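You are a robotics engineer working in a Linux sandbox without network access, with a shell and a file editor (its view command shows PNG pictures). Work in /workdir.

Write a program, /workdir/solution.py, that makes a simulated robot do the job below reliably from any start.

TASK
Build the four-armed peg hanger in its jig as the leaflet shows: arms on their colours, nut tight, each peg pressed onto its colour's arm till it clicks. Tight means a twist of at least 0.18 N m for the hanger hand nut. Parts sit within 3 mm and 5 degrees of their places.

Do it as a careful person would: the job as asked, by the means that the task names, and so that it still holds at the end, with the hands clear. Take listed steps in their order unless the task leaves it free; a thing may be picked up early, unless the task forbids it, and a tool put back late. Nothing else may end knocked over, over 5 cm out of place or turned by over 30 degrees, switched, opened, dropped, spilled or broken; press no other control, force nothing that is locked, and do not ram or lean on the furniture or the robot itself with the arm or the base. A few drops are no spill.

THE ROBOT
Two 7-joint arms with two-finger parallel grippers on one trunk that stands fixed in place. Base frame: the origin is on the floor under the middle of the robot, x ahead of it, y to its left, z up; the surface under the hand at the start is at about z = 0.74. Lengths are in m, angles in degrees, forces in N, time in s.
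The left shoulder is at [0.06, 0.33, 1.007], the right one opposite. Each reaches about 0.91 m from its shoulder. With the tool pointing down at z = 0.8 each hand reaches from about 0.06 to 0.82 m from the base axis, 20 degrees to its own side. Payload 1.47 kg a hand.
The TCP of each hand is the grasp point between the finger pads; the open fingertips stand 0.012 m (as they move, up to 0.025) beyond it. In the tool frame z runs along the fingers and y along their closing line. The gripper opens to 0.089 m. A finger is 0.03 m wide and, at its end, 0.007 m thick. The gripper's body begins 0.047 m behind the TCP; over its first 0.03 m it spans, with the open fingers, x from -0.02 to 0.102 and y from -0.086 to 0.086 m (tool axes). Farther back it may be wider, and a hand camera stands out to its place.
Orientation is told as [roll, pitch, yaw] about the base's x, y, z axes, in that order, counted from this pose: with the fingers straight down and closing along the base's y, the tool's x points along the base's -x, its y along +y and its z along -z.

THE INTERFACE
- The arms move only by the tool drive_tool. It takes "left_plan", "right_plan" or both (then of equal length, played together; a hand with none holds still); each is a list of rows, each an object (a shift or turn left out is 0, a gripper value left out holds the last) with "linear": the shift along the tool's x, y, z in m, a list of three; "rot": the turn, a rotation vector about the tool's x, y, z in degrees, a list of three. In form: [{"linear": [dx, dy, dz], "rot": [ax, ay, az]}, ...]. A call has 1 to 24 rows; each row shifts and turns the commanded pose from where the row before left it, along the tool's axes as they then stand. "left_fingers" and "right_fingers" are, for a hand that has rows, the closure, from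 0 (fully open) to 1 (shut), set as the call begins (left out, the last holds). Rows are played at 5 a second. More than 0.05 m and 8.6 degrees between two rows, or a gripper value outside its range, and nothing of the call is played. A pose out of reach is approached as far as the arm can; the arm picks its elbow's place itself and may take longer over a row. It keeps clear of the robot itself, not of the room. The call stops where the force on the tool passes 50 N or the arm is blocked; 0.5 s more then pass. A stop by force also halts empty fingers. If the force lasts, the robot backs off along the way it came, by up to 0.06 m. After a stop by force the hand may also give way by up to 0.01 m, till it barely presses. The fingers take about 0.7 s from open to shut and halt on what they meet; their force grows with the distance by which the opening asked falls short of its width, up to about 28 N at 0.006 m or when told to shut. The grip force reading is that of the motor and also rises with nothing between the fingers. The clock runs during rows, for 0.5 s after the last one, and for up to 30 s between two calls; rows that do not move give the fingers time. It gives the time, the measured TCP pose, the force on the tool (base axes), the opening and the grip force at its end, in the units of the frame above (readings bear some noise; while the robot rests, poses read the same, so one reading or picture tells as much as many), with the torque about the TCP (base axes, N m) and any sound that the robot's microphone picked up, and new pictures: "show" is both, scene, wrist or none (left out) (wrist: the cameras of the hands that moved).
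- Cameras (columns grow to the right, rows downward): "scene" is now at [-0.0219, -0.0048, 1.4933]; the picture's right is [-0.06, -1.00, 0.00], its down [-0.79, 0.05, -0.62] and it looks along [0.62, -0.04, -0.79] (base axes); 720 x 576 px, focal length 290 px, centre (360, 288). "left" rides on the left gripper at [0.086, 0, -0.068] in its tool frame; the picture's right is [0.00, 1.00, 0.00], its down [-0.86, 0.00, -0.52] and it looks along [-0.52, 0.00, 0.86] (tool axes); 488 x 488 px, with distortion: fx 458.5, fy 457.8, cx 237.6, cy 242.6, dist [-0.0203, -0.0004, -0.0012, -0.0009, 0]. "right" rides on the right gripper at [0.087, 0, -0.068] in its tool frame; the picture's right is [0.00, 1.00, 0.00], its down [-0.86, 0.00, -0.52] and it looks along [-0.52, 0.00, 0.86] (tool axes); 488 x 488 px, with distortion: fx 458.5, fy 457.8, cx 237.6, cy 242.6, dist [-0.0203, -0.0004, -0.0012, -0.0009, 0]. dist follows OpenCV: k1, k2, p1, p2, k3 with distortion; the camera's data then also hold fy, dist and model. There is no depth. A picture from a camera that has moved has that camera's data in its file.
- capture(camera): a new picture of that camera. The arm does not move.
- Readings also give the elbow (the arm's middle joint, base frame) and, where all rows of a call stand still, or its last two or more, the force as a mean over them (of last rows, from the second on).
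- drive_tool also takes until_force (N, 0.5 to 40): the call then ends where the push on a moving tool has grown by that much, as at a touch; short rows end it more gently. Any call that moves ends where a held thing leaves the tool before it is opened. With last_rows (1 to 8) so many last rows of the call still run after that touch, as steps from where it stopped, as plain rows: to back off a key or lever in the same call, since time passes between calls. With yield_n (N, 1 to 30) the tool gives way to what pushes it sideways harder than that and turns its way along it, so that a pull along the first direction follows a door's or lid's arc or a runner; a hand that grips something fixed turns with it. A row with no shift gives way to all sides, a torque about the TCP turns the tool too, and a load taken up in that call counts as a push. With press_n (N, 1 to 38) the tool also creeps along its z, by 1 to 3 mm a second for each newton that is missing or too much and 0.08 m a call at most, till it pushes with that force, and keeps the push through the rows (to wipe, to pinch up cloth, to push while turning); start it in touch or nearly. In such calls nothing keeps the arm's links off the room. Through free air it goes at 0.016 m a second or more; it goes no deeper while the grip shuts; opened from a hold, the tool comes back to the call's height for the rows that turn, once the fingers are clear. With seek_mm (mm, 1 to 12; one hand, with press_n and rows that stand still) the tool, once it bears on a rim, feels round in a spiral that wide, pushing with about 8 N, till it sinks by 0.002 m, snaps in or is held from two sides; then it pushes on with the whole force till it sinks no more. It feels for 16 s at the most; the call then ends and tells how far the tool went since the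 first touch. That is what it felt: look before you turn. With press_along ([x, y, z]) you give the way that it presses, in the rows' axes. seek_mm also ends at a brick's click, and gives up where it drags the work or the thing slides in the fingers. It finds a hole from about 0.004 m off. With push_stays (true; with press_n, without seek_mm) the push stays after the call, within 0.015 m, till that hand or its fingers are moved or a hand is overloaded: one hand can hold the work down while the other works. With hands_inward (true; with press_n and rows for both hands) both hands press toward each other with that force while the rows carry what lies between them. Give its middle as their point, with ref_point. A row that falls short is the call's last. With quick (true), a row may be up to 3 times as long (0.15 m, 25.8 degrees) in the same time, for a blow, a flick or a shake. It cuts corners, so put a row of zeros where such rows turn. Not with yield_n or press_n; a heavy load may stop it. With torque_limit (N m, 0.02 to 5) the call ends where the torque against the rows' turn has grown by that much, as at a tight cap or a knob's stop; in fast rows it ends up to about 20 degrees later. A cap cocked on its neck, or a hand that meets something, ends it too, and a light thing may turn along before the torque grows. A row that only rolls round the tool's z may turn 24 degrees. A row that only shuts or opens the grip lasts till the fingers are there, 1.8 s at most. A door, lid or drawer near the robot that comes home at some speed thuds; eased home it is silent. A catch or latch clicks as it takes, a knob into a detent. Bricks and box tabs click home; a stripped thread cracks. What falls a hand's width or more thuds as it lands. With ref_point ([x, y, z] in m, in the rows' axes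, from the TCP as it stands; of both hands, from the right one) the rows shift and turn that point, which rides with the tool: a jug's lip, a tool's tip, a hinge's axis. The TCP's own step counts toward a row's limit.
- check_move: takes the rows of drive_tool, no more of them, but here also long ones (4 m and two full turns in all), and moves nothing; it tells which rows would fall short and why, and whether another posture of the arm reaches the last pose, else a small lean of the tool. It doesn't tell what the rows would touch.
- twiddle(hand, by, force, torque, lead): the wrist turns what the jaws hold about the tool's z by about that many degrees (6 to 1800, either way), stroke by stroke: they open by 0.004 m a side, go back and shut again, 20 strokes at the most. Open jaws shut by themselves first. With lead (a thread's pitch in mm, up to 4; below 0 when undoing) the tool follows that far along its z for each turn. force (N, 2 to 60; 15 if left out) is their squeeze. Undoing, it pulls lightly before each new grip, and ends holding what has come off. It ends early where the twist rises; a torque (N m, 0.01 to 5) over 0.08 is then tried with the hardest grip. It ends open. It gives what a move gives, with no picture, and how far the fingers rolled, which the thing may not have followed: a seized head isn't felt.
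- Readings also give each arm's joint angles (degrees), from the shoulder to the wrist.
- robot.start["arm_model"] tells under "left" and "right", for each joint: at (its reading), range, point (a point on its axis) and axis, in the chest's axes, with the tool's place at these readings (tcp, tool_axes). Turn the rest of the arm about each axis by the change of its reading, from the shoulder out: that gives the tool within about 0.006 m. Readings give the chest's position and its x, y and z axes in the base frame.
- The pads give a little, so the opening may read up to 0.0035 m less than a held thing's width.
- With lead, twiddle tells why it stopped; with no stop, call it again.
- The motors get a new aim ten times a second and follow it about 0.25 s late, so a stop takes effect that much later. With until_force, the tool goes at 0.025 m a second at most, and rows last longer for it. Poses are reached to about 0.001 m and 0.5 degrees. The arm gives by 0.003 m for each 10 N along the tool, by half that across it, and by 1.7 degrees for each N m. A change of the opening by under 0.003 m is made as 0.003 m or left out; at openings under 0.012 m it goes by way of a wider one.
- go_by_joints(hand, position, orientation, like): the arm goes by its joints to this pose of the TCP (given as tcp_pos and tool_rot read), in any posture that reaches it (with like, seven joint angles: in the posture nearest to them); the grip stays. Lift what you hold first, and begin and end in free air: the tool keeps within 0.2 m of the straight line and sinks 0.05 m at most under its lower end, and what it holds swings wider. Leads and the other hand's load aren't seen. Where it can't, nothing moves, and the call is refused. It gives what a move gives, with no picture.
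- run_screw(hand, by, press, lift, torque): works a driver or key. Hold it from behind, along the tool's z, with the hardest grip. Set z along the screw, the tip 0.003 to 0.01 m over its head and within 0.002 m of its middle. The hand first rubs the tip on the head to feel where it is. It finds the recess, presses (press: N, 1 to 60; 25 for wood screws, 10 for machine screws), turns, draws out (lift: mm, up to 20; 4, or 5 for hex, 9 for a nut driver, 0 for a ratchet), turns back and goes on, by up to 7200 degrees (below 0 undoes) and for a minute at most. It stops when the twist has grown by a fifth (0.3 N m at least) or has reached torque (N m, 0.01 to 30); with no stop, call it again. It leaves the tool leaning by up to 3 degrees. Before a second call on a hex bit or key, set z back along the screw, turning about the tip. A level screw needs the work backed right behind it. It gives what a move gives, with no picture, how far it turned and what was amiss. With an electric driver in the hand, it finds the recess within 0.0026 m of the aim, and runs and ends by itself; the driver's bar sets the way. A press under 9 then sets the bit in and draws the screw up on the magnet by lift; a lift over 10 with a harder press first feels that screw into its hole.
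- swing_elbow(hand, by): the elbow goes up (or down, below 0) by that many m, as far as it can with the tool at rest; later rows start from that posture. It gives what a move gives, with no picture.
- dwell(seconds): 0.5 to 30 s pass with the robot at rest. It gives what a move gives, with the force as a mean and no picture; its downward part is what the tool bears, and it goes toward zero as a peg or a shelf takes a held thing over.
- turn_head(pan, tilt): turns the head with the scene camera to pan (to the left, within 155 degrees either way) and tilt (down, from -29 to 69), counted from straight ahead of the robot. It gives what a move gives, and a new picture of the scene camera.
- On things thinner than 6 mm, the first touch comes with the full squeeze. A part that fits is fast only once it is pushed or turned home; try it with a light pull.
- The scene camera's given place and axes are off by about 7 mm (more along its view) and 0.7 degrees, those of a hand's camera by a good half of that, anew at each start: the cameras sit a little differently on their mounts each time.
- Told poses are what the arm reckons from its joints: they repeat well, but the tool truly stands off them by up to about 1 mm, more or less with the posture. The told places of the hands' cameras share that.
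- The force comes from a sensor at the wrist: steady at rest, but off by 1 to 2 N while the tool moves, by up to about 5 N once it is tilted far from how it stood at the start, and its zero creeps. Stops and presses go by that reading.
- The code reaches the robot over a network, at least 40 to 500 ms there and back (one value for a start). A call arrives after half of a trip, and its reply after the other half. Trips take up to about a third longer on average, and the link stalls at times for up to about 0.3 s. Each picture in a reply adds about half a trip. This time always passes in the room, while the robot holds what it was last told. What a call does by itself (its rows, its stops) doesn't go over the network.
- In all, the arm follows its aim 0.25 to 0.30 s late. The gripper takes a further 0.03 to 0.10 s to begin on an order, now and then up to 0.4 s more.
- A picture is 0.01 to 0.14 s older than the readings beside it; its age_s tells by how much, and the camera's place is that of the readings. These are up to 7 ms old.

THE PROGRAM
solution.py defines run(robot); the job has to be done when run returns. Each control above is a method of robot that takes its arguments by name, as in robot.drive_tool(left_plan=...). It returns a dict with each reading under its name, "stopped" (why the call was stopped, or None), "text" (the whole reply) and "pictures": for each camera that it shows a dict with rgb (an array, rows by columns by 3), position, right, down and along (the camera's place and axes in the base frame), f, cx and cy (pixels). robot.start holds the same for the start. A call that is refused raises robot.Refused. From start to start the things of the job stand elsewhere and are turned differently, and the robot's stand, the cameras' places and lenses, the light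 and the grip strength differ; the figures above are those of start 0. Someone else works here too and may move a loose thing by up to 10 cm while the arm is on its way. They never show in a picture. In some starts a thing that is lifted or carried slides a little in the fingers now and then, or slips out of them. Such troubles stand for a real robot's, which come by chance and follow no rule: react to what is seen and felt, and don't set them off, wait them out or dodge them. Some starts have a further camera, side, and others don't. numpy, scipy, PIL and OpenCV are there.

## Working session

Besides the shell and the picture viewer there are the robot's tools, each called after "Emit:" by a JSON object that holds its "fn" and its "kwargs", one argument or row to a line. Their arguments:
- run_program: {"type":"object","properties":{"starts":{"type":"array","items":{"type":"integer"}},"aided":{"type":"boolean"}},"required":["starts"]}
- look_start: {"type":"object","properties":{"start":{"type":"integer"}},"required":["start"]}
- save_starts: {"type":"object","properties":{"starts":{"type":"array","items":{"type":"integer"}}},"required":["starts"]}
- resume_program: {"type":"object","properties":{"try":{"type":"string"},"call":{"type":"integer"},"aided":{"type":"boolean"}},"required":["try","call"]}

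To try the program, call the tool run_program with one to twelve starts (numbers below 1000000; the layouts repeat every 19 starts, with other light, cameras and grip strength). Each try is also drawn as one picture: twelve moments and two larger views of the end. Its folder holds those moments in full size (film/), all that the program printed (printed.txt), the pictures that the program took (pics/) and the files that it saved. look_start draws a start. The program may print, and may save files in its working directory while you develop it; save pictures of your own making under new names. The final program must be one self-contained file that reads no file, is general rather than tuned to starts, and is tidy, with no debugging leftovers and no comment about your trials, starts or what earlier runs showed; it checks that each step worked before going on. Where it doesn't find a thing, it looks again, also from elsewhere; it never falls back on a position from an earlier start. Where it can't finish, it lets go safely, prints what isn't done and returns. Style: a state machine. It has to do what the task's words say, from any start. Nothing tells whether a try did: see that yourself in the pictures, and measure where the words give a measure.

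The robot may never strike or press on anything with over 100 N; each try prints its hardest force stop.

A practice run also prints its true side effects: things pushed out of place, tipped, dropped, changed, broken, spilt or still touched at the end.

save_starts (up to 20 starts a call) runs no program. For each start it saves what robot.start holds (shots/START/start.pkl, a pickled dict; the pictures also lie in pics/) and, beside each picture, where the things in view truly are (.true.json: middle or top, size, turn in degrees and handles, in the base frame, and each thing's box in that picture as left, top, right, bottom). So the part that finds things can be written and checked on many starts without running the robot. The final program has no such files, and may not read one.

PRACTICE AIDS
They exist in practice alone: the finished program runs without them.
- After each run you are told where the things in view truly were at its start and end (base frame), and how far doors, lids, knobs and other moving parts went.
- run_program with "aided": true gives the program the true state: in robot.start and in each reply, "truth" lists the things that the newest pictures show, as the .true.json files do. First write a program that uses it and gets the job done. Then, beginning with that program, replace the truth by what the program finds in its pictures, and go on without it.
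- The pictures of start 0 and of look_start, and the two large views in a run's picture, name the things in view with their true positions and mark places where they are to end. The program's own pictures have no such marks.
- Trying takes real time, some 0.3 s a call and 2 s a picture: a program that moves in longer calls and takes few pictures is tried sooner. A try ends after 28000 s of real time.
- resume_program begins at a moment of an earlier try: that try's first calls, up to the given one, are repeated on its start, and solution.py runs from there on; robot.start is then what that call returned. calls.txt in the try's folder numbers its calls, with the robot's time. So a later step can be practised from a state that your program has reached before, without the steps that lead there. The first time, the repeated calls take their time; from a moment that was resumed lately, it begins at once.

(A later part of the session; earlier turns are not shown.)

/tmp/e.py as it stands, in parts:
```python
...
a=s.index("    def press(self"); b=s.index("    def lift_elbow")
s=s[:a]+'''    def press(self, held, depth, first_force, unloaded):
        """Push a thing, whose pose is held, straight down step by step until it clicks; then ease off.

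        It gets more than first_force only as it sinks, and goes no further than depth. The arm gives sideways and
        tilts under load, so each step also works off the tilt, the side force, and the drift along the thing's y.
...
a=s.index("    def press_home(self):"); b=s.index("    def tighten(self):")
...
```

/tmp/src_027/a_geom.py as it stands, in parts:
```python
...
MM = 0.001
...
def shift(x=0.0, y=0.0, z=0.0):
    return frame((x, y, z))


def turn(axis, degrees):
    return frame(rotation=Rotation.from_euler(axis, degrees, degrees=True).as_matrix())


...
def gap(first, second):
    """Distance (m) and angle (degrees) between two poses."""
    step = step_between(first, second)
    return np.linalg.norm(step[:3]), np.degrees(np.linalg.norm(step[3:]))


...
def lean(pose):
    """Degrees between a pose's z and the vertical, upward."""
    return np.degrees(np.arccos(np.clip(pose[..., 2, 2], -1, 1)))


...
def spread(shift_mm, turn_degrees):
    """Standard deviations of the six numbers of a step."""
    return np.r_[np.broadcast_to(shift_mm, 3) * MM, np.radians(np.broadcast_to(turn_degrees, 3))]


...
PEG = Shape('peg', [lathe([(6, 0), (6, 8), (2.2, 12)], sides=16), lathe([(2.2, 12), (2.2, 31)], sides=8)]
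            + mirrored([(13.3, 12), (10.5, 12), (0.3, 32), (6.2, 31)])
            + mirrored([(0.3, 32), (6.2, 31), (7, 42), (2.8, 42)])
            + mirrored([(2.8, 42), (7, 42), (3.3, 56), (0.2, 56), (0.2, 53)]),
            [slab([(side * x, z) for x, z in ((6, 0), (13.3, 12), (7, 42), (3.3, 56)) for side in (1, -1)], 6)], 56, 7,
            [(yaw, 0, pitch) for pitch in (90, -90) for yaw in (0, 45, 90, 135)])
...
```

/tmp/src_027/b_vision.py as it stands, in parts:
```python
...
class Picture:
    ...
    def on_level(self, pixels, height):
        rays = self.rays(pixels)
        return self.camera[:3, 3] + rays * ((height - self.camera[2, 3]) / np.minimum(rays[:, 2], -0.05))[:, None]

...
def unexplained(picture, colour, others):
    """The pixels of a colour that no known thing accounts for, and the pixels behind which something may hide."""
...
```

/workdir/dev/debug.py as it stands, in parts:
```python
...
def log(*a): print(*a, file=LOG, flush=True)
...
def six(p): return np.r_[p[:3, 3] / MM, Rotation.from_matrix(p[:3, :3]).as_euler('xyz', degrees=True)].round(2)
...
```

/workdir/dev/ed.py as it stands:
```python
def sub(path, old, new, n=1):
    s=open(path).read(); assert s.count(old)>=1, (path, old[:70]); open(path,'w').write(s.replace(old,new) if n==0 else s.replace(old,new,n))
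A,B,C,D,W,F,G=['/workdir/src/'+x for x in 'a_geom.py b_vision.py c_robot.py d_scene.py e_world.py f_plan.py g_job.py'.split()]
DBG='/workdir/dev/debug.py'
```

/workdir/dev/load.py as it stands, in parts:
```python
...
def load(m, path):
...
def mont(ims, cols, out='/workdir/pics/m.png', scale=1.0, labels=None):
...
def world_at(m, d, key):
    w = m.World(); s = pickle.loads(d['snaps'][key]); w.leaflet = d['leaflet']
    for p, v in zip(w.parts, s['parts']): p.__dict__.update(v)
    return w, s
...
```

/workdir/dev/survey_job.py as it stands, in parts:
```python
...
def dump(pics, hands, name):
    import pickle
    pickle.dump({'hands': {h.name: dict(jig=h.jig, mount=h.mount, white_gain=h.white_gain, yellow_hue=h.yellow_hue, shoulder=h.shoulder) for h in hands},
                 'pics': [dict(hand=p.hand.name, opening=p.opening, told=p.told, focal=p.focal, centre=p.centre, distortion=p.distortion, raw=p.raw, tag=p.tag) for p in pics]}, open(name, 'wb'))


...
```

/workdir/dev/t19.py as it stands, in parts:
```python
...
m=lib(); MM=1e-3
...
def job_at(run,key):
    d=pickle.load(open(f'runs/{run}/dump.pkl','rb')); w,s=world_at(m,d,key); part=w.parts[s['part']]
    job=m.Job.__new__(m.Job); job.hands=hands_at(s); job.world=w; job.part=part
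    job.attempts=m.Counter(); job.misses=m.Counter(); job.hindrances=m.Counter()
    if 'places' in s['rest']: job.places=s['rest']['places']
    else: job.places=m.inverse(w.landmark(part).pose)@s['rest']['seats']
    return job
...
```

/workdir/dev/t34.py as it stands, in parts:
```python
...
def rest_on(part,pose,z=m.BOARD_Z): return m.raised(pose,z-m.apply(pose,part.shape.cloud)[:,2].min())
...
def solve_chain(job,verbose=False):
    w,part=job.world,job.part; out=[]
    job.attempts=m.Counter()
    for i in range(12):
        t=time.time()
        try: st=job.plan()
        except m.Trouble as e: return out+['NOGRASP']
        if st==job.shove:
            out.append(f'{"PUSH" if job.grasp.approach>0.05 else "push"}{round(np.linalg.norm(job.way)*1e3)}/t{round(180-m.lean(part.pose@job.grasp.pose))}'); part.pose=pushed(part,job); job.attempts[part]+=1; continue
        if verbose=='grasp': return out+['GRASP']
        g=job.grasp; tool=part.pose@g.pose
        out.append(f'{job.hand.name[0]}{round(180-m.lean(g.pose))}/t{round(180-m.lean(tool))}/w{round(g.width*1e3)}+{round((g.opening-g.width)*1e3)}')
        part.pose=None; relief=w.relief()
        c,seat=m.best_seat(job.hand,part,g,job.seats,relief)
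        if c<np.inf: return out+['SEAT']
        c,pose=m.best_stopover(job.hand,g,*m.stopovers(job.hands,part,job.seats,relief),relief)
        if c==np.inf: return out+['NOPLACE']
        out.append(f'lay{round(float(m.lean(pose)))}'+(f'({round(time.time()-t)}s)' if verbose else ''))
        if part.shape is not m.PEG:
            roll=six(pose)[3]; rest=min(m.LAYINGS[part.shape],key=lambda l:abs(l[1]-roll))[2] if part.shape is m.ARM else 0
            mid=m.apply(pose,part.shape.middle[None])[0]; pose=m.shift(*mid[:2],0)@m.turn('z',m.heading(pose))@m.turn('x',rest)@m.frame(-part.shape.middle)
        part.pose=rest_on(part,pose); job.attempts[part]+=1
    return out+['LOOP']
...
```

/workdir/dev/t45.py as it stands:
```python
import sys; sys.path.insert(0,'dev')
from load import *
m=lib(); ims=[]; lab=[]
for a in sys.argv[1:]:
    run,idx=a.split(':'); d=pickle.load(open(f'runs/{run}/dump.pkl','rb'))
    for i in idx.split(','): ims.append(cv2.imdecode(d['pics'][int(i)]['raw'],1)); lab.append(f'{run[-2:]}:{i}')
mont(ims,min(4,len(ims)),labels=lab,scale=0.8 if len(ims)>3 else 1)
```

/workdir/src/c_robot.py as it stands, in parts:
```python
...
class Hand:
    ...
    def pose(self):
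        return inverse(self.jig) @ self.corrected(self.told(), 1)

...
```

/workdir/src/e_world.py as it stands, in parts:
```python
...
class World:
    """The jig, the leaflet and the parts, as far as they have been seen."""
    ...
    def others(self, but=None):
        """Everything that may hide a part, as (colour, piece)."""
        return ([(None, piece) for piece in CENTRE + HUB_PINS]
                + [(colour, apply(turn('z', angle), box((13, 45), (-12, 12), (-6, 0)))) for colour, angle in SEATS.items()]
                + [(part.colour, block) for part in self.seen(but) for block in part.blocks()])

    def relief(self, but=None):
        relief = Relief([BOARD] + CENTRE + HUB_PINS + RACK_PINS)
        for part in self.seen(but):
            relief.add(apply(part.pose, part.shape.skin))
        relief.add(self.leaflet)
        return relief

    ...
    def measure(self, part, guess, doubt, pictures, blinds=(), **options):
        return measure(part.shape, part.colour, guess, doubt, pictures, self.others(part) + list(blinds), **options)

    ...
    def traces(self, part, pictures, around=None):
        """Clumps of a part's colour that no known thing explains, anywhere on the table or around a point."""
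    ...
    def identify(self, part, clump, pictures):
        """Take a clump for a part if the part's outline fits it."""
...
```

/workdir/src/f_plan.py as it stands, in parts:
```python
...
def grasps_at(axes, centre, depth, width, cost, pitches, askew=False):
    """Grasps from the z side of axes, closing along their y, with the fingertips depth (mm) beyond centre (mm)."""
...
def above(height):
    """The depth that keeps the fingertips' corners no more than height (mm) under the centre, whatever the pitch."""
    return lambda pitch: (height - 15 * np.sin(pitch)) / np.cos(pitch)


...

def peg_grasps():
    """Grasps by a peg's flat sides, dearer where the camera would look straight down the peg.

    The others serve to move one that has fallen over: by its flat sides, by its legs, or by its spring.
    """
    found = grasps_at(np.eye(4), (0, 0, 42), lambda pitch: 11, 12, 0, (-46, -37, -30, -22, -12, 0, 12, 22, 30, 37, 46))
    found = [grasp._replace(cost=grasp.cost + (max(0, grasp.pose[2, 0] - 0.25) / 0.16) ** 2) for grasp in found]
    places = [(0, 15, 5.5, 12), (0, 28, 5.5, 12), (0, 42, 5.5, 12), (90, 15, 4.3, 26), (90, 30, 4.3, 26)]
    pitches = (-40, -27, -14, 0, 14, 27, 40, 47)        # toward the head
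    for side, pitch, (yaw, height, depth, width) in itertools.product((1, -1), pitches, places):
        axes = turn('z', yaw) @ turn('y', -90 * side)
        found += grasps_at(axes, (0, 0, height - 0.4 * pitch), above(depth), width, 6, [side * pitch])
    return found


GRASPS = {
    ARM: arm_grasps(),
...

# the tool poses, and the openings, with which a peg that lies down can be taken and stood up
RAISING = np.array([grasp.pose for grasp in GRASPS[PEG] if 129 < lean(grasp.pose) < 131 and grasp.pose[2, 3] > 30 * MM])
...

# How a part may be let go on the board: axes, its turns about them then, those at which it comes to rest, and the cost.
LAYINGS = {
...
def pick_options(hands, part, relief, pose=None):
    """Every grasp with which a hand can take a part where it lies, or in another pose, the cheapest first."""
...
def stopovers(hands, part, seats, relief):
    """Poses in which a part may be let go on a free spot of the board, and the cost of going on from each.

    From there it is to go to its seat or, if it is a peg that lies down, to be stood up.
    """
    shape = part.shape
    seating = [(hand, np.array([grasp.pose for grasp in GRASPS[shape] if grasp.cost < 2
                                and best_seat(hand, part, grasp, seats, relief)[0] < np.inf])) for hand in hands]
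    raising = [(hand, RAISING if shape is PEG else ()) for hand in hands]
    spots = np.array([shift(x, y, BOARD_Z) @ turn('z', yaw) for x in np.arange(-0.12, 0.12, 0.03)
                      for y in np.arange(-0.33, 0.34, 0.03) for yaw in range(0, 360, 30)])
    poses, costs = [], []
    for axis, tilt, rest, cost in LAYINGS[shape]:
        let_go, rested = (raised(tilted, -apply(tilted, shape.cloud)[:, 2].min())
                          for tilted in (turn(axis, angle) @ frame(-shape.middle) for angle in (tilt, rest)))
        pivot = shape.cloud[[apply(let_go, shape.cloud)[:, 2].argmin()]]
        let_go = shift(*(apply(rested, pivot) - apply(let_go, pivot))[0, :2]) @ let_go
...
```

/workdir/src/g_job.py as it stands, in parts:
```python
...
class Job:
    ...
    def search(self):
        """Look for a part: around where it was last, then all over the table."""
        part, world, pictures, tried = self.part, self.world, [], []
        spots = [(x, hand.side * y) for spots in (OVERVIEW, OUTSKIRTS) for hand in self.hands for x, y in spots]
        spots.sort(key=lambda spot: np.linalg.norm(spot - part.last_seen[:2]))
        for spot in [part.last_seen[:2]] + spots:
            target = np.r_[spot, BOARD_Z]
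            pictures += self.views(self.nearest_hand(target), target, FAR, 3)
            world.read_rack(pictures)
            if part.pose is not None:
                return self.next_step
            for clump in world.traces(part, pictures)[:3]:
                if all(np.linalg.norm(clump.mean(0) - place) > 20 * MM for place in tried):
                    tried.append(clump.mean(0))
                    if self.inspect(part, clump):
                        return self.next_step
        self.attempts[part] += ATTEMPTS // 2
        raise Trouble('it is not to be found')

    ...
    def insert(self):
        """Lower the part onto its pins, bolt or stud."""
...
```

View /workdir/pics/m.png

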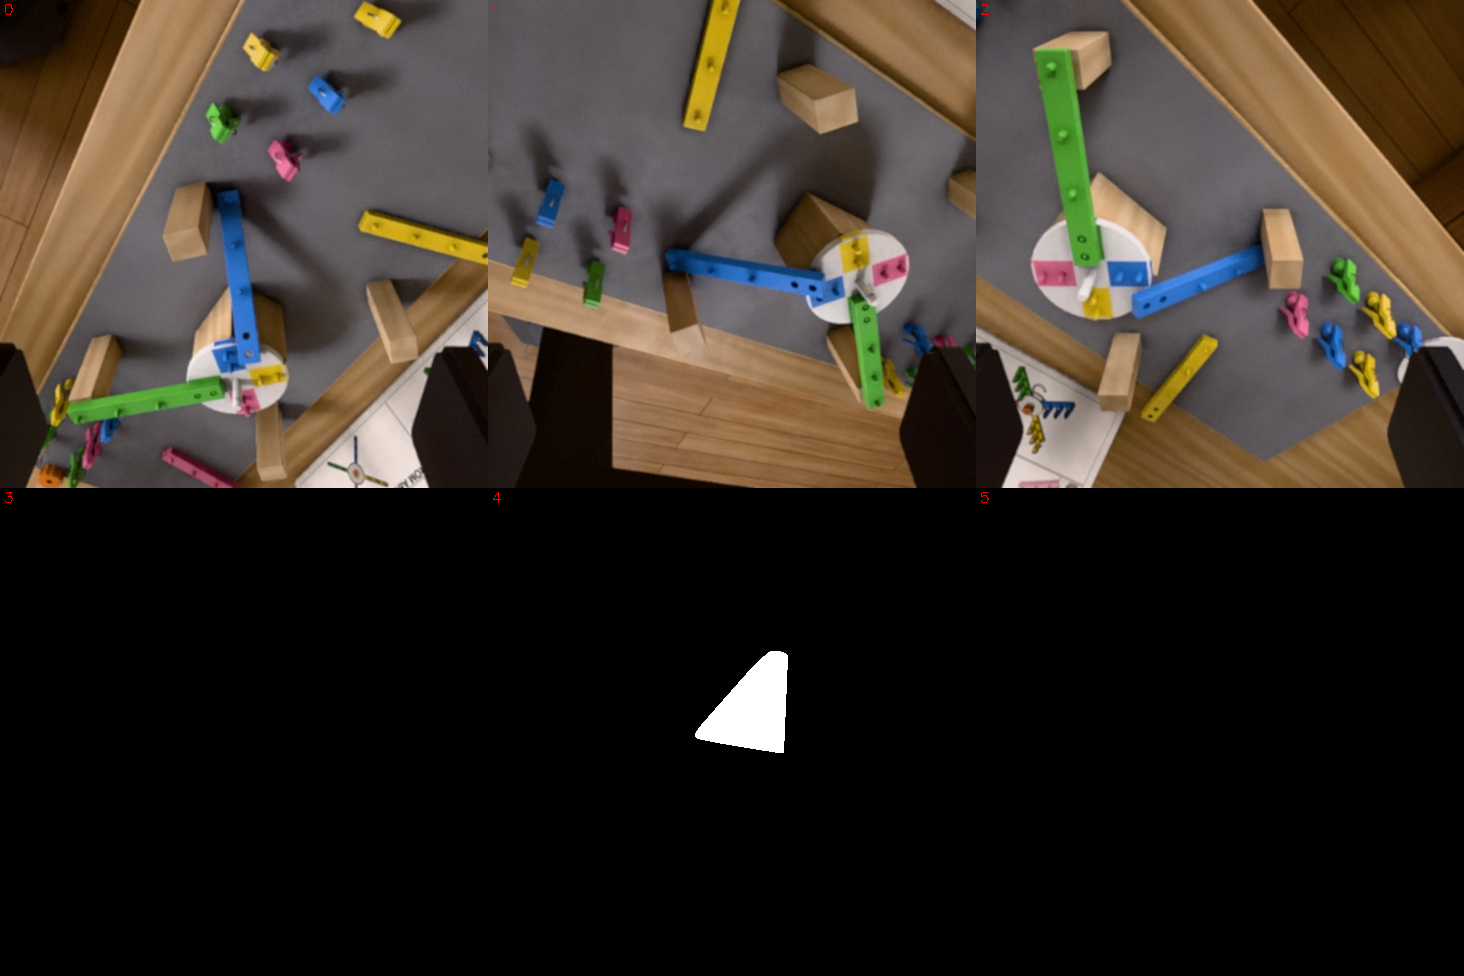

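```bash
cd /workdir; cat > dev/t53.py <<'E'
import sys; sys.path.insert(0,'dev')
from t34 import *
hands,pics,d=load(m,'runs/026_start113/dump.pkl'); w,s=world_at(m,d,(332,'search'))
ps=[p for p,q in zip(pics,d['pics']) if p.tag=='search' and q['call']>332]
for n in (3,6):
    w.plate.pose=None
    t=time.time(); cl=w.traces(w.plate,ps[:n]); print([(len(c),(c.mean(0)*1e3).round()) for c in cl],time.time()-t)
    if cl: print(w.identify(w.plate,cl[0],ps[:3]), six(w.plate.pose) if w.plate.pose is not None else None)
ims=[p.raw for p in ps[:3]]+[cv2.cvtColor((m.unexplained(p,'white',w.others(w.plate))[0]*255).astype(np.uint8),cv2.COLOR_GRAY2RGB) for p in ps[:3]]
mont(ims,3,scale=.7)
job=job_at('026_start97',(519,'plan')); p=job.part; r=job.world.relief(p)
poses,costs=m.stopovers(job.hands,p,job.seats,r); L=m.lean(poses).round()
for l in np.unique(L): print(l,(L==l).sum(),np.sort(costs[L==l])[[0,10,100]])
for x,y,yaw in ((103,324,150),(90,300,150)):
  p.pose=rest_on(p,m.shift(x*MM,y*MM)@m.turn('z',yaw)@m.turn('x',-90)); o=m.pick_options(job.hands,p,r)
  print(len(o),[(round(a.cost,1),round(180-m.lean(a.grasp.pose)),round(a.grasp.pose[2,3]*1e3)) for a in o])
E
python dev/t53.py
```

```text
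[(1976, array([-77., 251., -18.], dtype=float32)), (1808, array([-76., 263., -71.], dtype=float32))] 0.17592382431030273
True [-77.71 253.69 -28.42   0.59  -0.38 -14.86]
[(203, array([-63., 242., -71.], dtype=float32)), (227, array([-62., 302., -71.], dtype=float32)), (50, array([-76., 248., -14.], dtype=float32))] 0.3010420799255371
False None
0.0 830 [0. 0. 0.]
90.0 1413 [21.78 21.78 21.78]
95.0 1373 [22.25 22.25 32.  ]
26 [(np.float64(6.0), 90, 15), (np.float64(6.0), 90, 15), (np.float64(6.0), 90, 30), (np.float64(6.0), 90, 30), (np.float64(6.4), 104, 15), (np.float64(6.4), 104, 15), (np.float64(6.4), 104, 30), (np.float64(6.4), 104, 30), (np.float64(6.5), 76, 30), (np.float64(6.5), 76, 30), (np.float64(6.5), 76, 15), (np.float64(6.5), 76, 15), (np.float64(7.4), 117, 13), (np.float64(7.4), 117, 28), (np.float64(7.4), 63, 32), (np.float64(7.4), 117, 13), (np.float64(7.4), 117, 28), (np.float64(7.4), 63, 32), (np.float64(7.4), 63, 17), (np.float64(7.4), 63, 17), (np.float64(9.1), 50, 19), (np.float64(9.1), 50, 34), (np.float64(9.1), 130, 11), (np.float64(9.2), 130, 26), (np.float64(9.2), 130, 11), (np.float64(10.6), 130, 26)]
24 [(np.float64(6.0), 90, 15), (np.float64(6.0), 90, 15), (np.float64(6.0), 90, 30), (np.float64(6.0), 90, 30), (np.float64(6.4), 104, 15), (np.float64(6.4), 104, 15), (np.float64(6.4), 104, 30), (np.float64(6.4), 104, 30), (np.float64(6.5), 76, 30), (np.float64(6.5), 76, 30), (np.float64(6.5), 76, 15), (np.float64(6.5), 76, 15), (np.float64(7.4), 117, 13), (np.float64(7.4), 117, 28), (np.float64(7.4), 63, 17), (np.float64(7.4), 63, 32), (np.float64(7.4), 117, 13), (np.float64(7.4), 117, 28), (np.float64(7.4), 63, 17), (np.float64(7.4), 63, 32), (np.float64(9.1), 50, 19), (np.float64(9.1), 50, 34), (np.float64(9.2), 130, 26), (np.float64(9.2), 130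, 11)]
```

View /workdir/pics/m.png

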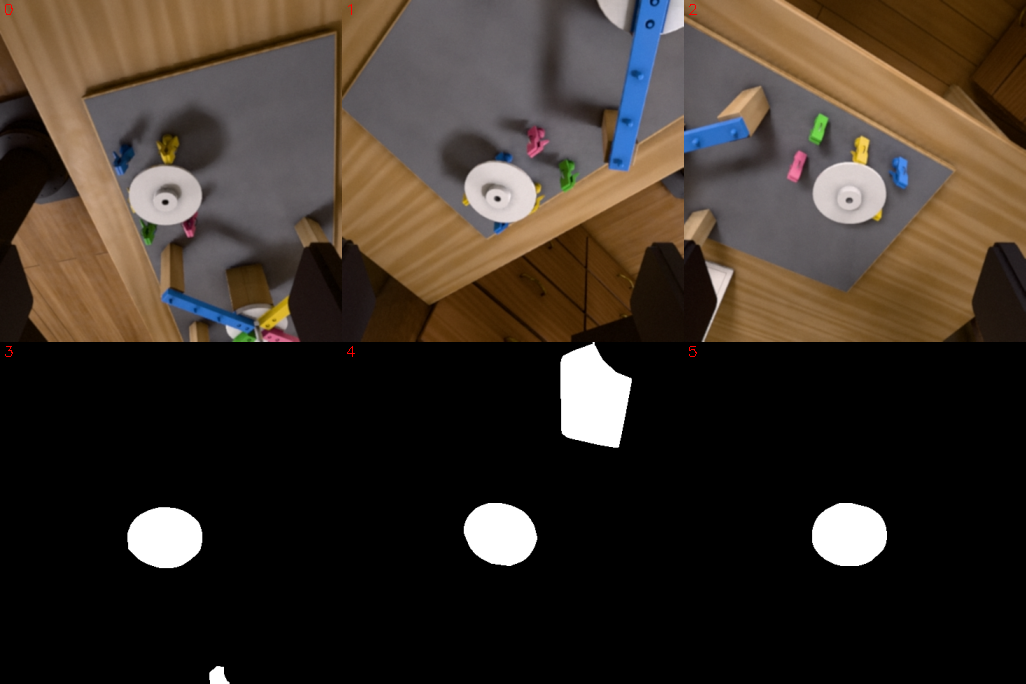

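```bash
cd /workdir; python - <<'E'
import sys,re; sys.path.insert(0,'dev')
from ed import *
s=open(F).read()
a=s.index("def peg_grasps():"); b=s.index("GRASPS = {")
s=s[:a]+'''def side_grasps(yaw, height, depth, width, pitches):
    """Grasps on a peg that lies down, at a height along it. The tool is pitched toward its head."""
    return [grasp for side, pitch in itertools.product((1, -1), pitches)
            for grasp in grasps_at(turn('z', yaw) @ turn('y', -90 * side), (0, 0, height - 0.4 * pitch), above(depth),
                                   width, 6, [side * pitch])]


# the grasps with which a peg that lies down can be stood up: by its flat sides, or by its spring
RAISING = [grasp for grasp in side_grasps(0, 52, 7, 12, [41]) + side_grasps(90, 36, 4.2, 26, [50]) if grasp.pose[2, 0] < 0]
RAISING_OPENINGS = 26 * MM, 40 * MM


def peg_grasps():
    """Grasps from above by a peg's flat sides, dearer where the camera would look straight down the peg.

    The others serve to move one that has fallen over: by its flat sides, by its legs, or by its spring.
    """
    found = grasps_at(np.eye(4), (0, 0, 42), lambda pitch: 11, 12, 0, (-46, -37, -30, -22, -12, 0, 12, 22, 30, 37, 46))
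    found = [grasp._replace(cost=grasp.cost + (max(0, grasp.pose[2, 0] - 0.25) / 0.16) ** 2) for grasp in found]
    for place in (0, 15, 5.5, 12), (0, 30, 5.5, 12), (0, 44, 5.5, 12), (90, 15, 4.2, 26), (90, 30, 4.2, 26):
        found += side_grasps(*place, (-40, -27, -14, 0, 14, 27, 40))
    return found + RAISING


'''+s[b:]
a=s.index("# the tool poses, and the openings, with which"); b=s.index("# How a part may be let go")
s=s[:a]+s[b:]
s=s.replace("raising = [(hand, RAISING if shape is PEG else ()) for hand in hands]","raising = [(hand, np.array([grasp.pose for grasp in RAISING if shape is PEG])) for hand in hands]")
open(F,'w').write(s)
sub(G,"for clump in world.traces(part, pictures)[:3]:","for clump in world.traces(part, pictures)[:3] + world.traces(part, pictures[-3:])[:1]:")
E
sed -i "s/out.append(f'lay{round(float(m.lean(pose)))}'+/out.append(f'lay{round(float(m.lean(pose)))}^{round((m.apply(pose,part.shape.cloud)[:,2].min()-m.BOARD_Z)*1e3)}'+/" dev/t34.py
cat > dev/t53.py <<'E'
import sys; sys.path.insert(0,'dev')
from t34 import *
for run,key in (('026_start97',(519,'plan')),('026_start97',(545,'plan')),('026_start105',(817,'plan'))):
    job=job_at(run,key); print(run,six(job.part.pose),solve_chain(job,True))
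E
python dev/t53.py; cat dev/t49.py
```

```text
026_start97 [ 15.29 136.37 -78.6  -90.3   -0.52 110.72] ['l90/t1/w26+14', 'lay90^2(1s)', 'l40/t50/w26+14', 'lay0^2(2s)', 'l0/t0/w12+14', 'SEAT']
026_start97 [103.79 324.63 -78.62 -90.04   0.04 150.73] ['l40/t50/w26+14', 'lay0^2(2s)', 'l0/t0/w12+14', 'SEAT']
026_start105 [-84.83 199.69 -70.82 174.15  85.38 -19.63] ['push26/t0', 'l90/t5/w12+14', 'lay95^2(1s)', 'l49/t46/w12+14', 'lay0^2(2s)', 'l0/t0/w12+14', 'SEAT']
"""random dropped parts: case(kind,i) gives a job"""
import sys,re; sys.path.insert(0,'dev')
from t34 import *
RUNS=['019_start50','019_start53','019_start54','019_start64','019_start67','019_start75','023_start93']
def case(kind,i):
    rng=np.random.default_rng([i,len(kind)]); run=RUNS[i%7]
    T=open(f'runs/{run}/log.txt').read()
    keys=[int(x) for x in re.findall(r'STATE plan #(\d+) \w+ '+kind,T)]
    if kind=='peg': keys=keys[:6]
    job=job_at(run,(keys[rng.integers(len(keys))],'plan')); w,part=job.world,job.part; S=part.shape
    solid=m.Relief([m.BOARD]+m.POST_BLOCKS+[m.STAND]+m.RACK_PINS+[b for p in w.parts if p is not part and p.seat is None and p.pose is not None for b in p.blocks()])
    a=part.pose[:2,3]; b=job.seats[0][:2,3]; whole=w.relief(part)
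    while True:
        drop=a+(b-a)*rng.uniform(0.3,1); xy=drop+rng.normal(0,0.022,2)
        if abs(xy[0])>0.135: continue
        u=rng.random()
        tilt={m.PEG:m.turn('x',90) if u<0.6 else m.turn('y',95) if u<0.8 else np.eye(4),m.ARM:np.eye(4) if u<0.55 else m.turn('x',90) if u<0.9 else m.turn('x',137),m.NUT:np.eye(4) if u<0.8 else m.turn('x',90),m.PLATE:np.eye(4)}[S]
        pose=rest_on(part,m.shift(*xy)@m.turn('z',rng.uniform(0,360))@tilt@m.frame(-S.middle))
        if solid.room(pose,S.cloud,0)[0]>-1*MM: break
    part.pose=pose; return job
if __name__=='__main__':
    kind=sys.argv[1]; hard=[]
    for i in range(int(sys.argv[2])):
        job=case(kind,i)
        if not m.pick_options(job.hands,job.part,job.world.relief(job.part)): hard.append(i)
    print(kind,len(hard),hard)
```

```bash
cd /workdir; cat > dev/forces.py <<'E'
import re,sys
for run in sys.argv[1:]:
    st=''
    for l in open(f'runs/{run}/log.txt'):
        if l.startswith('STATE'): st=l.strip()
        f=re.search(r' F \[([^\]]*)\]',l)
        if f and not re.search('press_home|tighten|straighten',st):
            v=[float(x) for x in f.group(1).split(',')]
            if sum(x*x for x in v)**.5>6.5 or 'passed its limit' in l or 'blocked' in l: print(run,st,'|',re.sub(' +',' ',l.strip())[:190])
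E
python dev/forces.py 026_start{95,97,100,103,105,107,109,113}; grep -c go_by_joints runs/026*/log.txt; grep -h -B1 go_by_joints runs/026*/log.txt | sed 's/  */ /g' | cut -c1-260 | head
```

```text
026_start95 STATE shove #467 pink peg | #475 t969.5 l 17 l_force=4 [0.5504, 0.0004, 0.7852] [-50.4, 0.6, -22.6] F [-3.4, -3.5, 7.9] T [-0.15, -0.04, -0.02] w 0.0 23.0 stopped in row 15 (left hand): TOUCH
026_start95 STATE examine #476 pink peg | #477 t974.8 l 13 [0.5134, -0.0117, 0.8691] [1.1, -13.9, -59.9] F [0.8, 7.2, 25.1] T [-0.19, -0.12, 0.01] w 0.0 22.6
026_start95 STATE examine #479 pink peg | #480 t980.6 l 4 [0.5065, -0.0125, 0.8764] [-0.2, -13.6, -60.5] F [-17.4, 14.9, 39.2] T [-0.4, 0.38, -0.23] w 0.0108 2.1
026_start95 STATE shove #527 pink peg | #532 t1108.1 l 17 l_force=4 [0.5492, 0.0063, 0.7831] [-50.0, -0.1, -22.5] F [-4.2, 2.0, 6.0] T [-0.09, 0.07, -0.03] w 0.0 20.5 stopped in row 15 (left hand): TOUCH
026_start95 STATE examine #750 pink peg | #756 t1652.9 l 14 [0.5033, -0.0167, 0.8578] [-1.6, 0.3, -75.3] F [-7.4, 1.5, 16.5] T [0.16, 0.94, -0.08] w 0.09 3.3
026_start95 STATE examine #758 pink peg | #759 t1660.3 l 2 [0.5043, -0.016, 0.8588] [-1.3, 0.2, -75.3] F [-6.4, 2.0, 16.2] T [0.19, 0.97, -0.14] w 0.0896 2.7
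026_start95 STATE examine #766 pink peg | #772 t1690.5 l 14 [0.5038, -0.0171, 0.8587] [-1.3, 0.3, -75.2] F [-6.3, 1.1, 16.6] T [0.21, 0.97, -0.11] w 0.0896 3.2
026_start95 STATE search #819 pink peg | #905 t2009.6 r 12 [0.5719, -0.0882, 0.8901] [-0.9, 0.0, -89.8] F [-5.9, -4.5, 18.7] T [-0.03, 1.1, 0.11] w 0.0893 0.9
026_start107 STATE pick #527 pink peg | #533 t1009.5 r 2 fingers=1.0 [0.4995, -0.2541, 0.7897] F [0.3, 0.1, 1.9] T [-0.07, 0.19, 0.08] w 0.0 22.2 stopped in row 2 (right hand): the force on the tool passed its limit at 50 N (the r
runs/026_start100/log.txt:2
runs/026_start102/log.txt:3
runs/026_start103/log.txt:2
runs/026_start105/log.txt:0
runs/026_start107/log.txt:0
runs/026_start108/log.txt:2
runs/026_start109/log.txt:1
runs/026_start111/log.txt:2
runs/026_start113/log.txt:1
runs/026_start95/log.txt:3
runs/026_start97/log.txt:1
runs/026_start99/log.txt:0
 #13 t23.3 r 8 [0.3688, -0.3052, 1.0817] F [0.1, 0.1, 0.0] T [-0.01, 0.02, -0.01] w 0.0887 0.0 
 #14 t27.5 r go_by_joints osition=[ 0.37 -0.31 1.08] ntation=[ 0. -0. 179.72] like=[ 4.54 0. 0. 110. 0. 84.68 4.82] [0.3687, -0.3057, 1.0802] F [0.0, 0.1, -0.1] T [-0.03, -0.01, -0.01] w 0.0887 0.0 
--
 #253 t430.7 r 7 [0.3698, -0.3101, 1.0784] F [0.0, -0.3, 0.4] T [0.02, 0.0, -0.01] w 0.0887 0.1 
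 #254 t434.6 r go_by_joints osition=[ 0.37 -0.31 1.08] ntation=[ 0. 0. -179.94] like=[ 3.73 0. 0. 110. 0. 84.37 3.66] [0.3702, -0.3102, 1.0786] F [-0.1, 0.1, 0.3] T [-0.03, -0.01, -0.01] w 0.0887 0.1 
--
 #24 t51.2 r 4 [0.3678, -0.3148, 1.0793] F [0.1, 0.0, 0.3] T [0.0, 0.01, 0.0] w 0.0888 0.2 
 #25 t55.6 r go_by_joints osition=[ 0.37 -0.31 1.08] ntation=[ 0. 0. 179.61] like=[ 3.07 0. 0. 110. 0. 84.56 3.46] [0.3679, -0.3142, 1.0797] F [0.2, -0.1, 0.2] T [0.01, 0.02, 0.0] w 0.0888 0.2 
--
 #43 t99.0 l 8 [0.3708, 0.2461, 1.081] F [0.3, 0.4, -0.2] T [-0.07, 0.05, -0.01] w 0.0888 0.0 ELBOW [0.0878, 0.573, 1.1769]
```

```bash
cd /workdir; cat > dev/t54.py <<'E'
import sys; sys.path.insert(0,'dev')
from t34 import *
hands,pics,d=load(m,'runs/026_start95/dump.pkl'); w,s=world_at(m,d,(481,'take_stock'))
for i,(p,q) in enumerate(zip(pics,d['pics'])):
    if i>=110 and p.tag in('take_stock','search') and np.linalg.norm(p.on_level(p.centre[None],-.086)[0,:2])<0.13:
        out=[]
        for reaches,sd in (((14,8,4,2),8),((40,24,14,8,4,2),20)):
            f=w.measure(w.posts,np.eye(4),m.spread((sd,sd,.3),(.1,.1,3)),[p],reaches=reaches); out.append((round(f.support,2),f.count,six(f.pose)[[0,1,5]].tolist()))
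        print(i,q['call'],p.tag,out)
E
python dev/t54.py | head -40; awk '/STATE shove #527/{p=1} p' runs/026_start95/log.txt | grep "STATE\|TROUBLE\|recognise" | sed 's/  */ /g' | cut -c1-130 | head -60
```

```text
110 485 take_stock [(0.88, 84, [0.64, -0.27, -0.09]), (0.88, 84, [0.64, -0.27, -0.09])]
111 488 take_stock [(0.8, 105, [0.44, 0.09, -0.07]), (0.8, 105, [0.44, 0.09, -0.07])]
116 504 take_stock [(0.81, 101, [-0.42, -0.65, 0.0]), (0.81, 101, [-0.42, -0.66, 0.0])]
117 507 take_stock [(0.73, 97, [0.15, -0.78, -0.01]), (0.73, 97, [0.15, -0.78, -0.01])]
135 564 take_stock [(0.09, 9, [-12.03, -1.99, -4.13]), (0.15, 15, [-7.89, 1.92, -6.7])]
136 567 take_stock [(0.06, 8, [-3.19, 5.27, 0.04]), (0.18, 24, [-2.13, 6.09, -7.26])]
141 581 take_stock [(0.01, 1, [0.92, -0.66, 0.4]), (0.69, 66, [-29.37, -16.23, 3.42])]
142 584 take_stock [(0.07, 10, [8.43, 1.67, 0.78]), (0.07, 10, [16.25, -1.13, -0.18])]
147 599 search [(0.06, 10, [1.16, 3.87, -1.08]), (0.12, 21, [-6.75, -2.13, -4.81])]
148 601 search [(0.16, 29, [-13.77, -1.8, -3.97]), (0.52, 99, [-28.6, -15.34, 3.37])]
149 604 search [(0.14, 21, [-8.58, 2.38, -0.65]), (0.06, 11, [-0.5, 9.4, -5.26])]
153 614 search [(0.12, 12, [2.15, 9.76, -3.25]), (0.31, 42, [-6.85, 2.15, -6.91])]
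154 616 search [(0.03, 4, [0.49, -2.87, 1.68]), (0.09, 12, [3.29, -12.61, 1.33])]
157 622 search [(0.04, 5, [0.24, -1.78, 2.18]), (0.51, 85, [-28.36, -15.82, 3.5])]
158 624 search [(0.09, 9, [4.87, 7.55, -3.08]), (0.25, 30, [-4.23, 4.2, -7.71])]
159 626 search [(0.24, 28, [-16.05, -3.24, -2.66]), (0.52, 55, [-27.42, -14.73, 3.4])]
160 628 search [(0.03, 4, [-1.87, -1.95, 1.18]), (0.36, 53, [-23.98, -10.31, 0.69])]
161 631 search [(0.02, 3, [6.49, 1.79, 0.01]), (0.06, 7, [-17.78, -8.33, -1.05])]
163 635 search [(0.09, 11, [-0.41, -6.58, 1.61]), (0.57, 74, [-28.52, -15.09, 3.41])]
164 637 search [(0.12, 21, [-7.24, 2.59, -6.49]), (0.13, 24, [-11.28, 0.05, -4.8])]
165 639 search [(0.0, 0, [0.0, 0.0, 0.0]), (0.0, 0, [0.0, 0.0, 0.0])]
166 641 search [(0.02, 1, [0.01, -0.05, 0.01]), (0.25, 13, [2.42, -7.11, 0.22])]
167 644 search [(0.0, 0, [0.0, 0.0, 0.0]), (0.0, 0, [0.0, 0.0, 0.0])]
171 655 search [(0.29, 46, [-22.37, -6.5, 2.57]), (0.61, 100, [-25.2, -7.92, 3.08])]
172 658 search [(0.02, 2, [4.3, 0.97, -0.64]), (0.36, 41, [-26.49, -9.13, 3.05])]
173 660 search [(0.1, 16, [-7.05, -2.25, -2.72]), (0.61, 108, [-25.25, -8.69, 3.07])]
174 662 search [(0.0, 0, [0.0, 0.0, 0.0]), (0.14, 7, [-14.79, -9.1, -0.99])]
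175 664 search [(0.06, 6, [3.95, -4.29, 0.6]), (0.2, 29, [-5.18, -30.35, -8.09])]
176 666 search [(0.08, 12, [-2.87, 2.13, -0.34]), (0.07, 12, [-16.57, 1.24, -1.77])]
177 668 search [(0.0, 0, [0.0, 0.0, 0.0]), (0.01, 1, [-7.93, -8.13, 0.68])]
178 670 search [(0.02, 1, [0.03, 0.42, -0.12]), (0.49, 48, [-26.2, -8.74, 3.09])]
179 672 search [(0.0, 0, [0.0, 0.0, 0.0]), (0.0, 0, [0.0, 0.0, 0.0])]
180 674 search [(0.03, 3, [0.03, -0.97, -0.26]), (0.39, 49, [-23.08, -8.55, 3.37])]
181 676 search [(0.01, 1, [0.12, -0.01, -0.03]), (0.01, 2, [2.72, 2.6, -0.25])]
182 679 search [(0.0, 0, [0.0, 0.0, 0.0]), (0.0, 0, [0.0, 0.0, 0.0])]
183 681 search [(0.08, 10, [-13.68, 4.76, 2.87]), (0.71, 84, [-25.52, -8.35, 3.08])]
184 683 search [(0.02, 2, [-1.25, 1.64, -0.81]), (0.63, 40, [-26.69, -9.04, 2.99])]
185 685 search [(0.04, 4, [-1.87, -5.1, -0.77]), (0.41, 35, [-24.71, -7.38, 2.55])]
186 687 search [(0.0, 0, [0.0, 0.0, 0.0]), (0.0, 0, [0.0, 0.0, 0.0])]
187 689 search [(0.11, 10, [-4.41, 3.28, -1.82]), (0.63, 50, [-25.41, -8.31, 3.0])]
STATE shove #527 pink peg
STATE examine #533 pink peg
 recognise pink peg pics [126, 127, 128] clump 662 [-54. 41. -78.] sup 0.64 n 129 pose [ -26.5 32.91 -78.5 90.8 1.61 -112.04]
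STATE plan #541 pink peg
TROUBLE Lost no grasp reaches it
STATE recover #541 pink peg
STATE next_step #542 pink peg
STATE examine #542 pink peg
 recognise pink peg pics [129, 130, 131] clump 800 [-55. 43. -78.] sup 0.72 n 162 pose [ -26.63 32.59 -79.13 89.81 0.96 -112.91]
STATE plan #550 pink peg
TROUBLE Lost no grasp reaches it
STATE recover #550 pink peg
STATE next_step #551 pink peg
STATE examine #551 pink peg
 recognise pink peg pics [132, 133, 134] clump 904 [-55. 43. -77.] sup 0.74 n 164 pose [ -26.71 32.6 -78.98 90.06 0.67 -112.98]
STATE plan #559 pink peg
TROUBLE Lost no grasp reaches it
STATE recover #559 pink peg
STATE take_stock #560 pink peg
 recognise pink peg pics [142, 135, 136, 141] clump 439 [-38. 45. -68.] sup 0.30 n 29 pose [-39.95 49.95 -40.21 179.86 -7.69 -91.0
 recognise pink peg pics [138, 136, 135, 142] clump 208 [ 91. -123. -48.] sup 0.30 n 48 pose [ 68.33 -103.89 -37.29 3.28 -34.83 13
 recognise pink peg pics [135, 142, 136, 141] clump 33 [ 40. -19. -36.] sup 0.08 n 5 pose [ 50.69 6.94 -36.45 -166.3 83.31 77.11]
 recognise yellow peg pics [139, 137, 140, 135] clump 353 [-137. -208. -58.] sup 0.94 n 106 pose [-137.09 -207.92 -85.05 0.05 0.45
 recognise yellow peg pics [143, 146, 145] clump 310 [-113. 279. -58.] sup 0.93 n 115 pose [-107.93 282.1 -83.16 -5.52 12.22 -177.
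 recognise yellow peg pics [135, 141, 142, 136] clump 276 [102. 80. -49.] sup 0.20 n 24 pose [117.8 100.26 -45.73 100.41 52. -28.3
 recognise yellow peg pics [135, 142, 141, 136] clump 153 [53. 80. 17.] sup 0.44 n 66 pose [ 18.65 43.28 14.58 -175.65 79.56 -127.
 recognise yellow peg pics [146, 145] clump 216 [-166. 216. -66.] sup 0.99 n 74 pose [-162.35 220.8 -83.37 -5.49 12.67 -179.29]
 recognise blue peg pics [139, 137, 138, 140] clump 427 [ -80. -205. -59.] sup 0.87 n 137 pose [ -79.1 -204.62 -85.11 0.15 0.42 -1
 recognise blue peg pics [146, 145, 144] clump 369 [-109. 221. -60.] sup 0.95 n 87 pose [-104.04 224.24 -83.55 -5.01 13.6 -176.55]
 recognise blue peg pics [141, 144] clump 364 [-151. -10. -47.] sup 0.33 n 13 pose [-140.18 9.46 -39.57 169.53 65.44 54.28]
 recognise blue peg pics [142, 141] clump 258 [-73. 56. 30.] sup 0.30 n 25 pose [-95.64 81.4 32.92 90.49 -62.35 47.3 ]
 recognise blue peg pics [146, 145] clump 264 [-169. 276. -68.] sup 0.92 n 76 pose [-166.09 278.74 -83.88 -5.84 11.84 -179.95]
 recognise green peg pics [137, 139, 140] clump 393 [-133. -266. -58.] sup 0.85 n 98 pose [-133.52 -265.51 -84.37 -0.02 0.57 -176.
 recognise green peg pics [137, 139, 140, 138] clump 294 [ -73. -321. -59.] sup 0.87 n 93 pose [ -72.47 -320.23 -84.45 0.23 -0.03 
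STATE next_step #597 pink peg
STATE search #597 pink peg
 recognise pink peg pics [153, 154, 155] clump 633 [ 26. -56. 37.] sup 0.55 n 102 pose [ 30.38 -57.88 9.91 -0.99 0.3 -32.71]
 recognise pink peg pics [153, 154, 155] clump 288 [ 8. -61. -39.] sup 0.15 n 33 pose [-15.42 -53.89 -43.99 47.65 -62.27 101.79]
 recognise pink peg pics [156, 157, 158] clump 925 [ 26. -56. 36.] sup 0.46 n 87 pose [ 32.08 -60.43 9.71 -2.35 -2.63 -31.05]
 recognise pink peg pics [156, 157, 158] clump 570 [ 10. -53. -43.] sup 0.23 n 32 pose [ 26.42 -68.46 -41.04 -85.92 -81.15 51.06]
 recognise pink peg pics [162, 163, 164] clump 931 [ 26. -54. 35.] sup 0.31 n 56 pose [ 24.62 -52.73 10.69 -0.98 8.76 -40.6 ]
 recognise pink peg pics [165, 166, 167] clump 1773 [-50. 48. -71.] sup 0.88 n 120 pose [ -26.48 34.05 -78.78 90.42 0.49 -112.68]
STATE next_step #644 pink peg
STATE plan #644 pink peg
TROUBLE Lost no grasp reaches it
STATE recover #644 pink peg
STATE next_step #645 pink peg
STATE examine #645 pink peg
 recognise pink peg pics [168, 169, 170] clump 305 [-66. 53. -73.] sup 0.15 n 45 pose [-86.78 67.67 -82.61 -63.16 59.99 -93.81]
 recognise pink peg pics [168, 169, 170] clump 87 [-26. 37. -80.] sup 0.22 n 28 pose [-26.04 36.09 -53.7 179.46 4.13 -69.3 ]
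TROUBLE Lost it is not where it was
STATE recover #652 pink peg
STATE next_step #653 pink peg
STATE search #653 pink peg
 recognise pink peg pics [174, 175, 176] clump 752 [ 24. -51. 34.] sup 0.58 n 96 pose [ 31.75 -54.14 9.78 -1.04 -0.89 -34.81]
 recognise pink peg pics [174, 175, 176] clump 82 [ 17. -58. -37.] sup 0.21 n 32 pose [ -6.74 -47.83 -33.91 10.93 -52.89 148.73]
 recognise pink peg pics [177, 178, 179] clump 567 [-63. 56. -76.] sup 0.19 n 42 pose [ -40.37 43.55 -78.4 -142.99 88.87 6.29]
 recognise pink peg pics [180, 181, 182] clump 89 [-30. 41. -76.] sup 0.14 n 27 pose [ -33.91 43.97 -45.76 -173.48 -1.11 -92.75]
 recognise pink peg pics [186, 187, 188] clump 2402 [-45. 55. -67.] sup 0.87 n 224 pose [-23.3 40.64 -78.41 -90.32 -0.41 67.03]
STATE next_step #691 pink peg
```

```bash
cd /workdir; awk '/STATE shove #527/,/STATE plan #541/' runs/026_start95/log.txt | sed 's/  */ /g' | cut -c1-220; python dev/t45.py 026_start95:124,125,126,127 2>&1 | tail -2
```

```text
STATE shove #527 pink peg
 #528 t1099.9 l 11 fingers=1.0 [0.5945, 0.0826, 0.8395] F [-0.9, -0.4, -0.5] T [-0.01, -0.02, 0.06] w 0.0 20.8 
 pic 125 #529 off [-0.95 -0.44 0.59] J [35.5, 47.6, -38.5, 87.2, 71.9, 90.1, 133.8]
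 measure pink peg pics [125] sup 0.93 n 77 pose [ 6.53 48.42 -78.11 90.21 0.67 -112.49] step [ 0.07 -0.03 0.25 -0.2 -0.14 0.48]
 #530 t1102.1 l 3 [0.5751, 0.0364, 0.7941] F [-0.8, -0.2, -0.6] T [-0.03, -0.01, 0.06] w 0.0 20.1 
 #531 t1104.2 l 6 l_force=5 [0.5687, 0.0209, 0.7802] F [-0.7, -0.1, -0.4] T [-0.02, -0.01, 0.06] w 0.0 20.2 
 #532 t1108.1 l 17 l_force=4 [0.5492, 0.0063, 0.7831] [-50.0, -0.1, -22.5] F [-4.2, 2.0, 6.0] T [-0.09, 0.07, -0.03] w 0.0 20.5 stopped in row 15 (left hand): TOUCH
 #533 t1109.8 l 4 [0.5764, 0.0707, 0.8382] F [-0.4, -0.3, -0.4] T [-0.01, 0.01, 0.02] w 0.0 20.6 
STATE examine #533 pink peg
 #534 t1113.5 l 13 [0.5064, -0.0039, 0.8469] [0.2, -11.6, -59.8] F [2.9, 1.6, -0.5] T [0.12, -0.07, 0.04] w 0.0 20.3 
 #535 t1115.6 l 2 fingers=0.0 [0.5053, -0.0028, 0.8446] [0.4, -11.6, -60.1] F [2.3, 3.6, -3.0] T [0.14, -0.07, -0.1] w 0.0878 0.1 
 pic 126 #536 off [-0.69 0.16 0.21] J [80.6, 27.4, -48.2, 115.7, 38.9, 40.4, 128.6]
 #537 t1120.2 l 15 [0.5529, 0.0029, 0.8919] F [-0.3, -0.7, -0.4] T [0.08, -0.02, 0.0] w 0.0886 0.1 
 pic 127 #538 off [-0.68 -0.27 0.27] J [58.2, 24.8, -31.0, 103.1, 27.6, 49.9, 28.5]
 #539 t1123.9 l 11 [0.5112, -0.0223, 0.892] F [-0.3, -0.7, -1.0] T [0.09, -0.02, 0.0] w 0.0886 0.1 
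 #540 t1126.8 l 10 [0.4735, -0.045, 0.8923] F [-0.3, -0.9, -1.2] T [0.11, -0.03, 0.01] w 0.0886 0.0 
 pic 128 #541 off [-0.56 0.02 -0.07] J [50.5, 13.9, -8.8, 116.2, 3.9, 38.1, -95.4]
 recognise pink peg pics [126, 127, 128] clump 662 [-54. 41. -78.] sup 0.64 n 129 pose [ -26.5 32.91 -78.5 90.8 1.61 -112.04]
STATE plan #541 pink peg
```

View /workdir/pics/m.png

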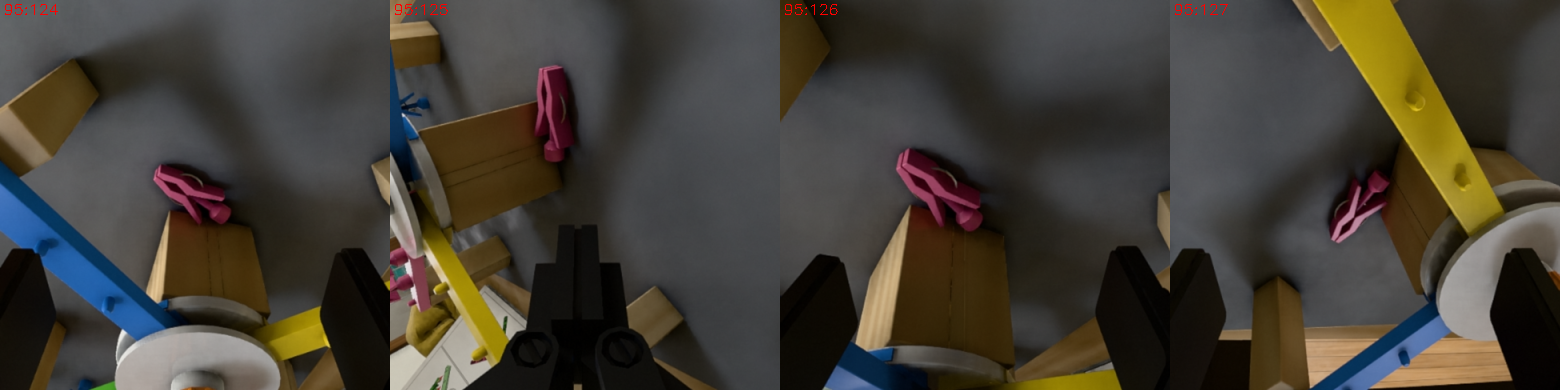

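```bash
cd /workdir; cat > dev/t55.py <<'E'
import sys,glob; sys.path.insert(0,'dev')
from t34 import *
hands,pics,d=load(m,'runs/026_start95/dump.pkl'); w,s=world_at(m,d,(481,'take_stock'))
for idx in ([147,148,149],[171,172,173],[135,136,141]):
    for R in ((40,24,14,8,4,2),(40,40,24,24,14,8,4,2)):
        f=w.measure(w.posts,np.eye(4),m.spread((20,20,.3),(.1,.1,3)),[pics[i] for i in idx],reaches=R); print(idx,round(f.support,2),f.count,six(f.pose)[[0,1,5]])
for run in sorted(glob.glob('runs/019_*')+glob.glob('runs/023_*')+glob.glob('runs/026_*')):
    try: hands,pics,d=load(m,run+'/dump.pkl')
    except Exception as e: continue
    for M in d['measures']:
        if M['part']==-1 and M['o'].get('reaches')==(14,8,4,2):
            w=m.World()
            for p,q in zip(w.parts,M['poses']): p.pose=q
            P=[pics[i] for i in M['pics']]
            a=w.measure(w.posts,np.eye(4),M['doubt'],P,reaches=(14,8,4,2)); b=w.measure(w.posts,np.eye(4),m.spread((20,20,.3),(.1,.1,3)),P,reaches=(40,40,24,24,14,8,4,2))
            print(run[5:],round(a.support,2),a.count,round(b.support,2),b.count,np.round(m.gap(a.pose,b.pose),4))
E
python dev/t55.py 2>&1 | tail -40
```

```text
[147, 148, 149] 0.26 141 [-25.44 -12.33   1.9 ]
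[147, 148, 149] 0.62 341 [-28.35 -15.34   3.36]
[171, 172, 173] 0.53 240 [-25.42  -8.33   3.1 ]
[171, 172, 173] 0.53 239 [-25.42  -8.33   3.1 ]
[135, 136, 141] 0.63 191 [-28.28 -15.2    3.33]
[135, 136, 141] 0.63 191 [-28.28 -15.2    3.33]
019_start50 0.7 213 0.7 213 [0. 0.]
019_start50 0.7 217 0.7 217 [0. 0.]
019_start50 0.84 234 0.84 234 [0. 0.]
019_start50 0.82 255 0.82 255 [0. 0.]
019_start50 0.82 253 0.82 253 [0. 0.]
019_start53 0.75 224 0.75 224 [0. 0.]
019_start53 0.83 269 0.83 269 [0. 0.]
019_start54 0.79 222 0.79 222 [0. 0.]
019_start54 0.81 273 0.81 273 [0. 0.]
019_start54 0.8 250 0.8 250 [0. 0.]
019_start64 0.73 235 0.73 235 [0. 0.]
019_start64 0.81 250 0.81 250 [0. 0.]
019_start67 0.79 248 0.79 248 [0. 0.]
019_start75 0.78 225 0.78 225 [0. 0.]
019_start75 0.85 249 0.85 250 [0. 0.]
019_start75 0.81 243 0.81 243 [0. 0.]
019_start75 0.77 231 0.77 231 [0. 0.]
019_start75 0.72 244 0.72 244 [0. 0.]
023_start82 0.79 248 0.8 249 [0. 0.]
023_start88 0.75 253 0.75 253 [0. 0.]
023_start93 0.8 243 0.8 243 [0. 0.]
023_start93 0.79 237 0.78 236 [0. 0.]
026_start100 0.81 224 0.81 224 [0. 0.]
026_start103 0.83 262 0.82 261 [0. 0.]
026_start103 0.78 266 0.78 266 [0. 0.]
026_start103 0.82 216 0.82 216 [0. 0.]
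026_start103 0.78 238 0.78 238 [0. 0.]
026_start103 0.79 250 0.79 250 [0. 0.]
026_start103 0.8 243 0.8 242 [0. 0.]
026_start105 0.77 222 0.76 221 [0. 0.]
026_start105 0.7 210 0.7 210 [0. 0.]
026_start109 0.78 244 0.78 235 [0.   0.02]
```

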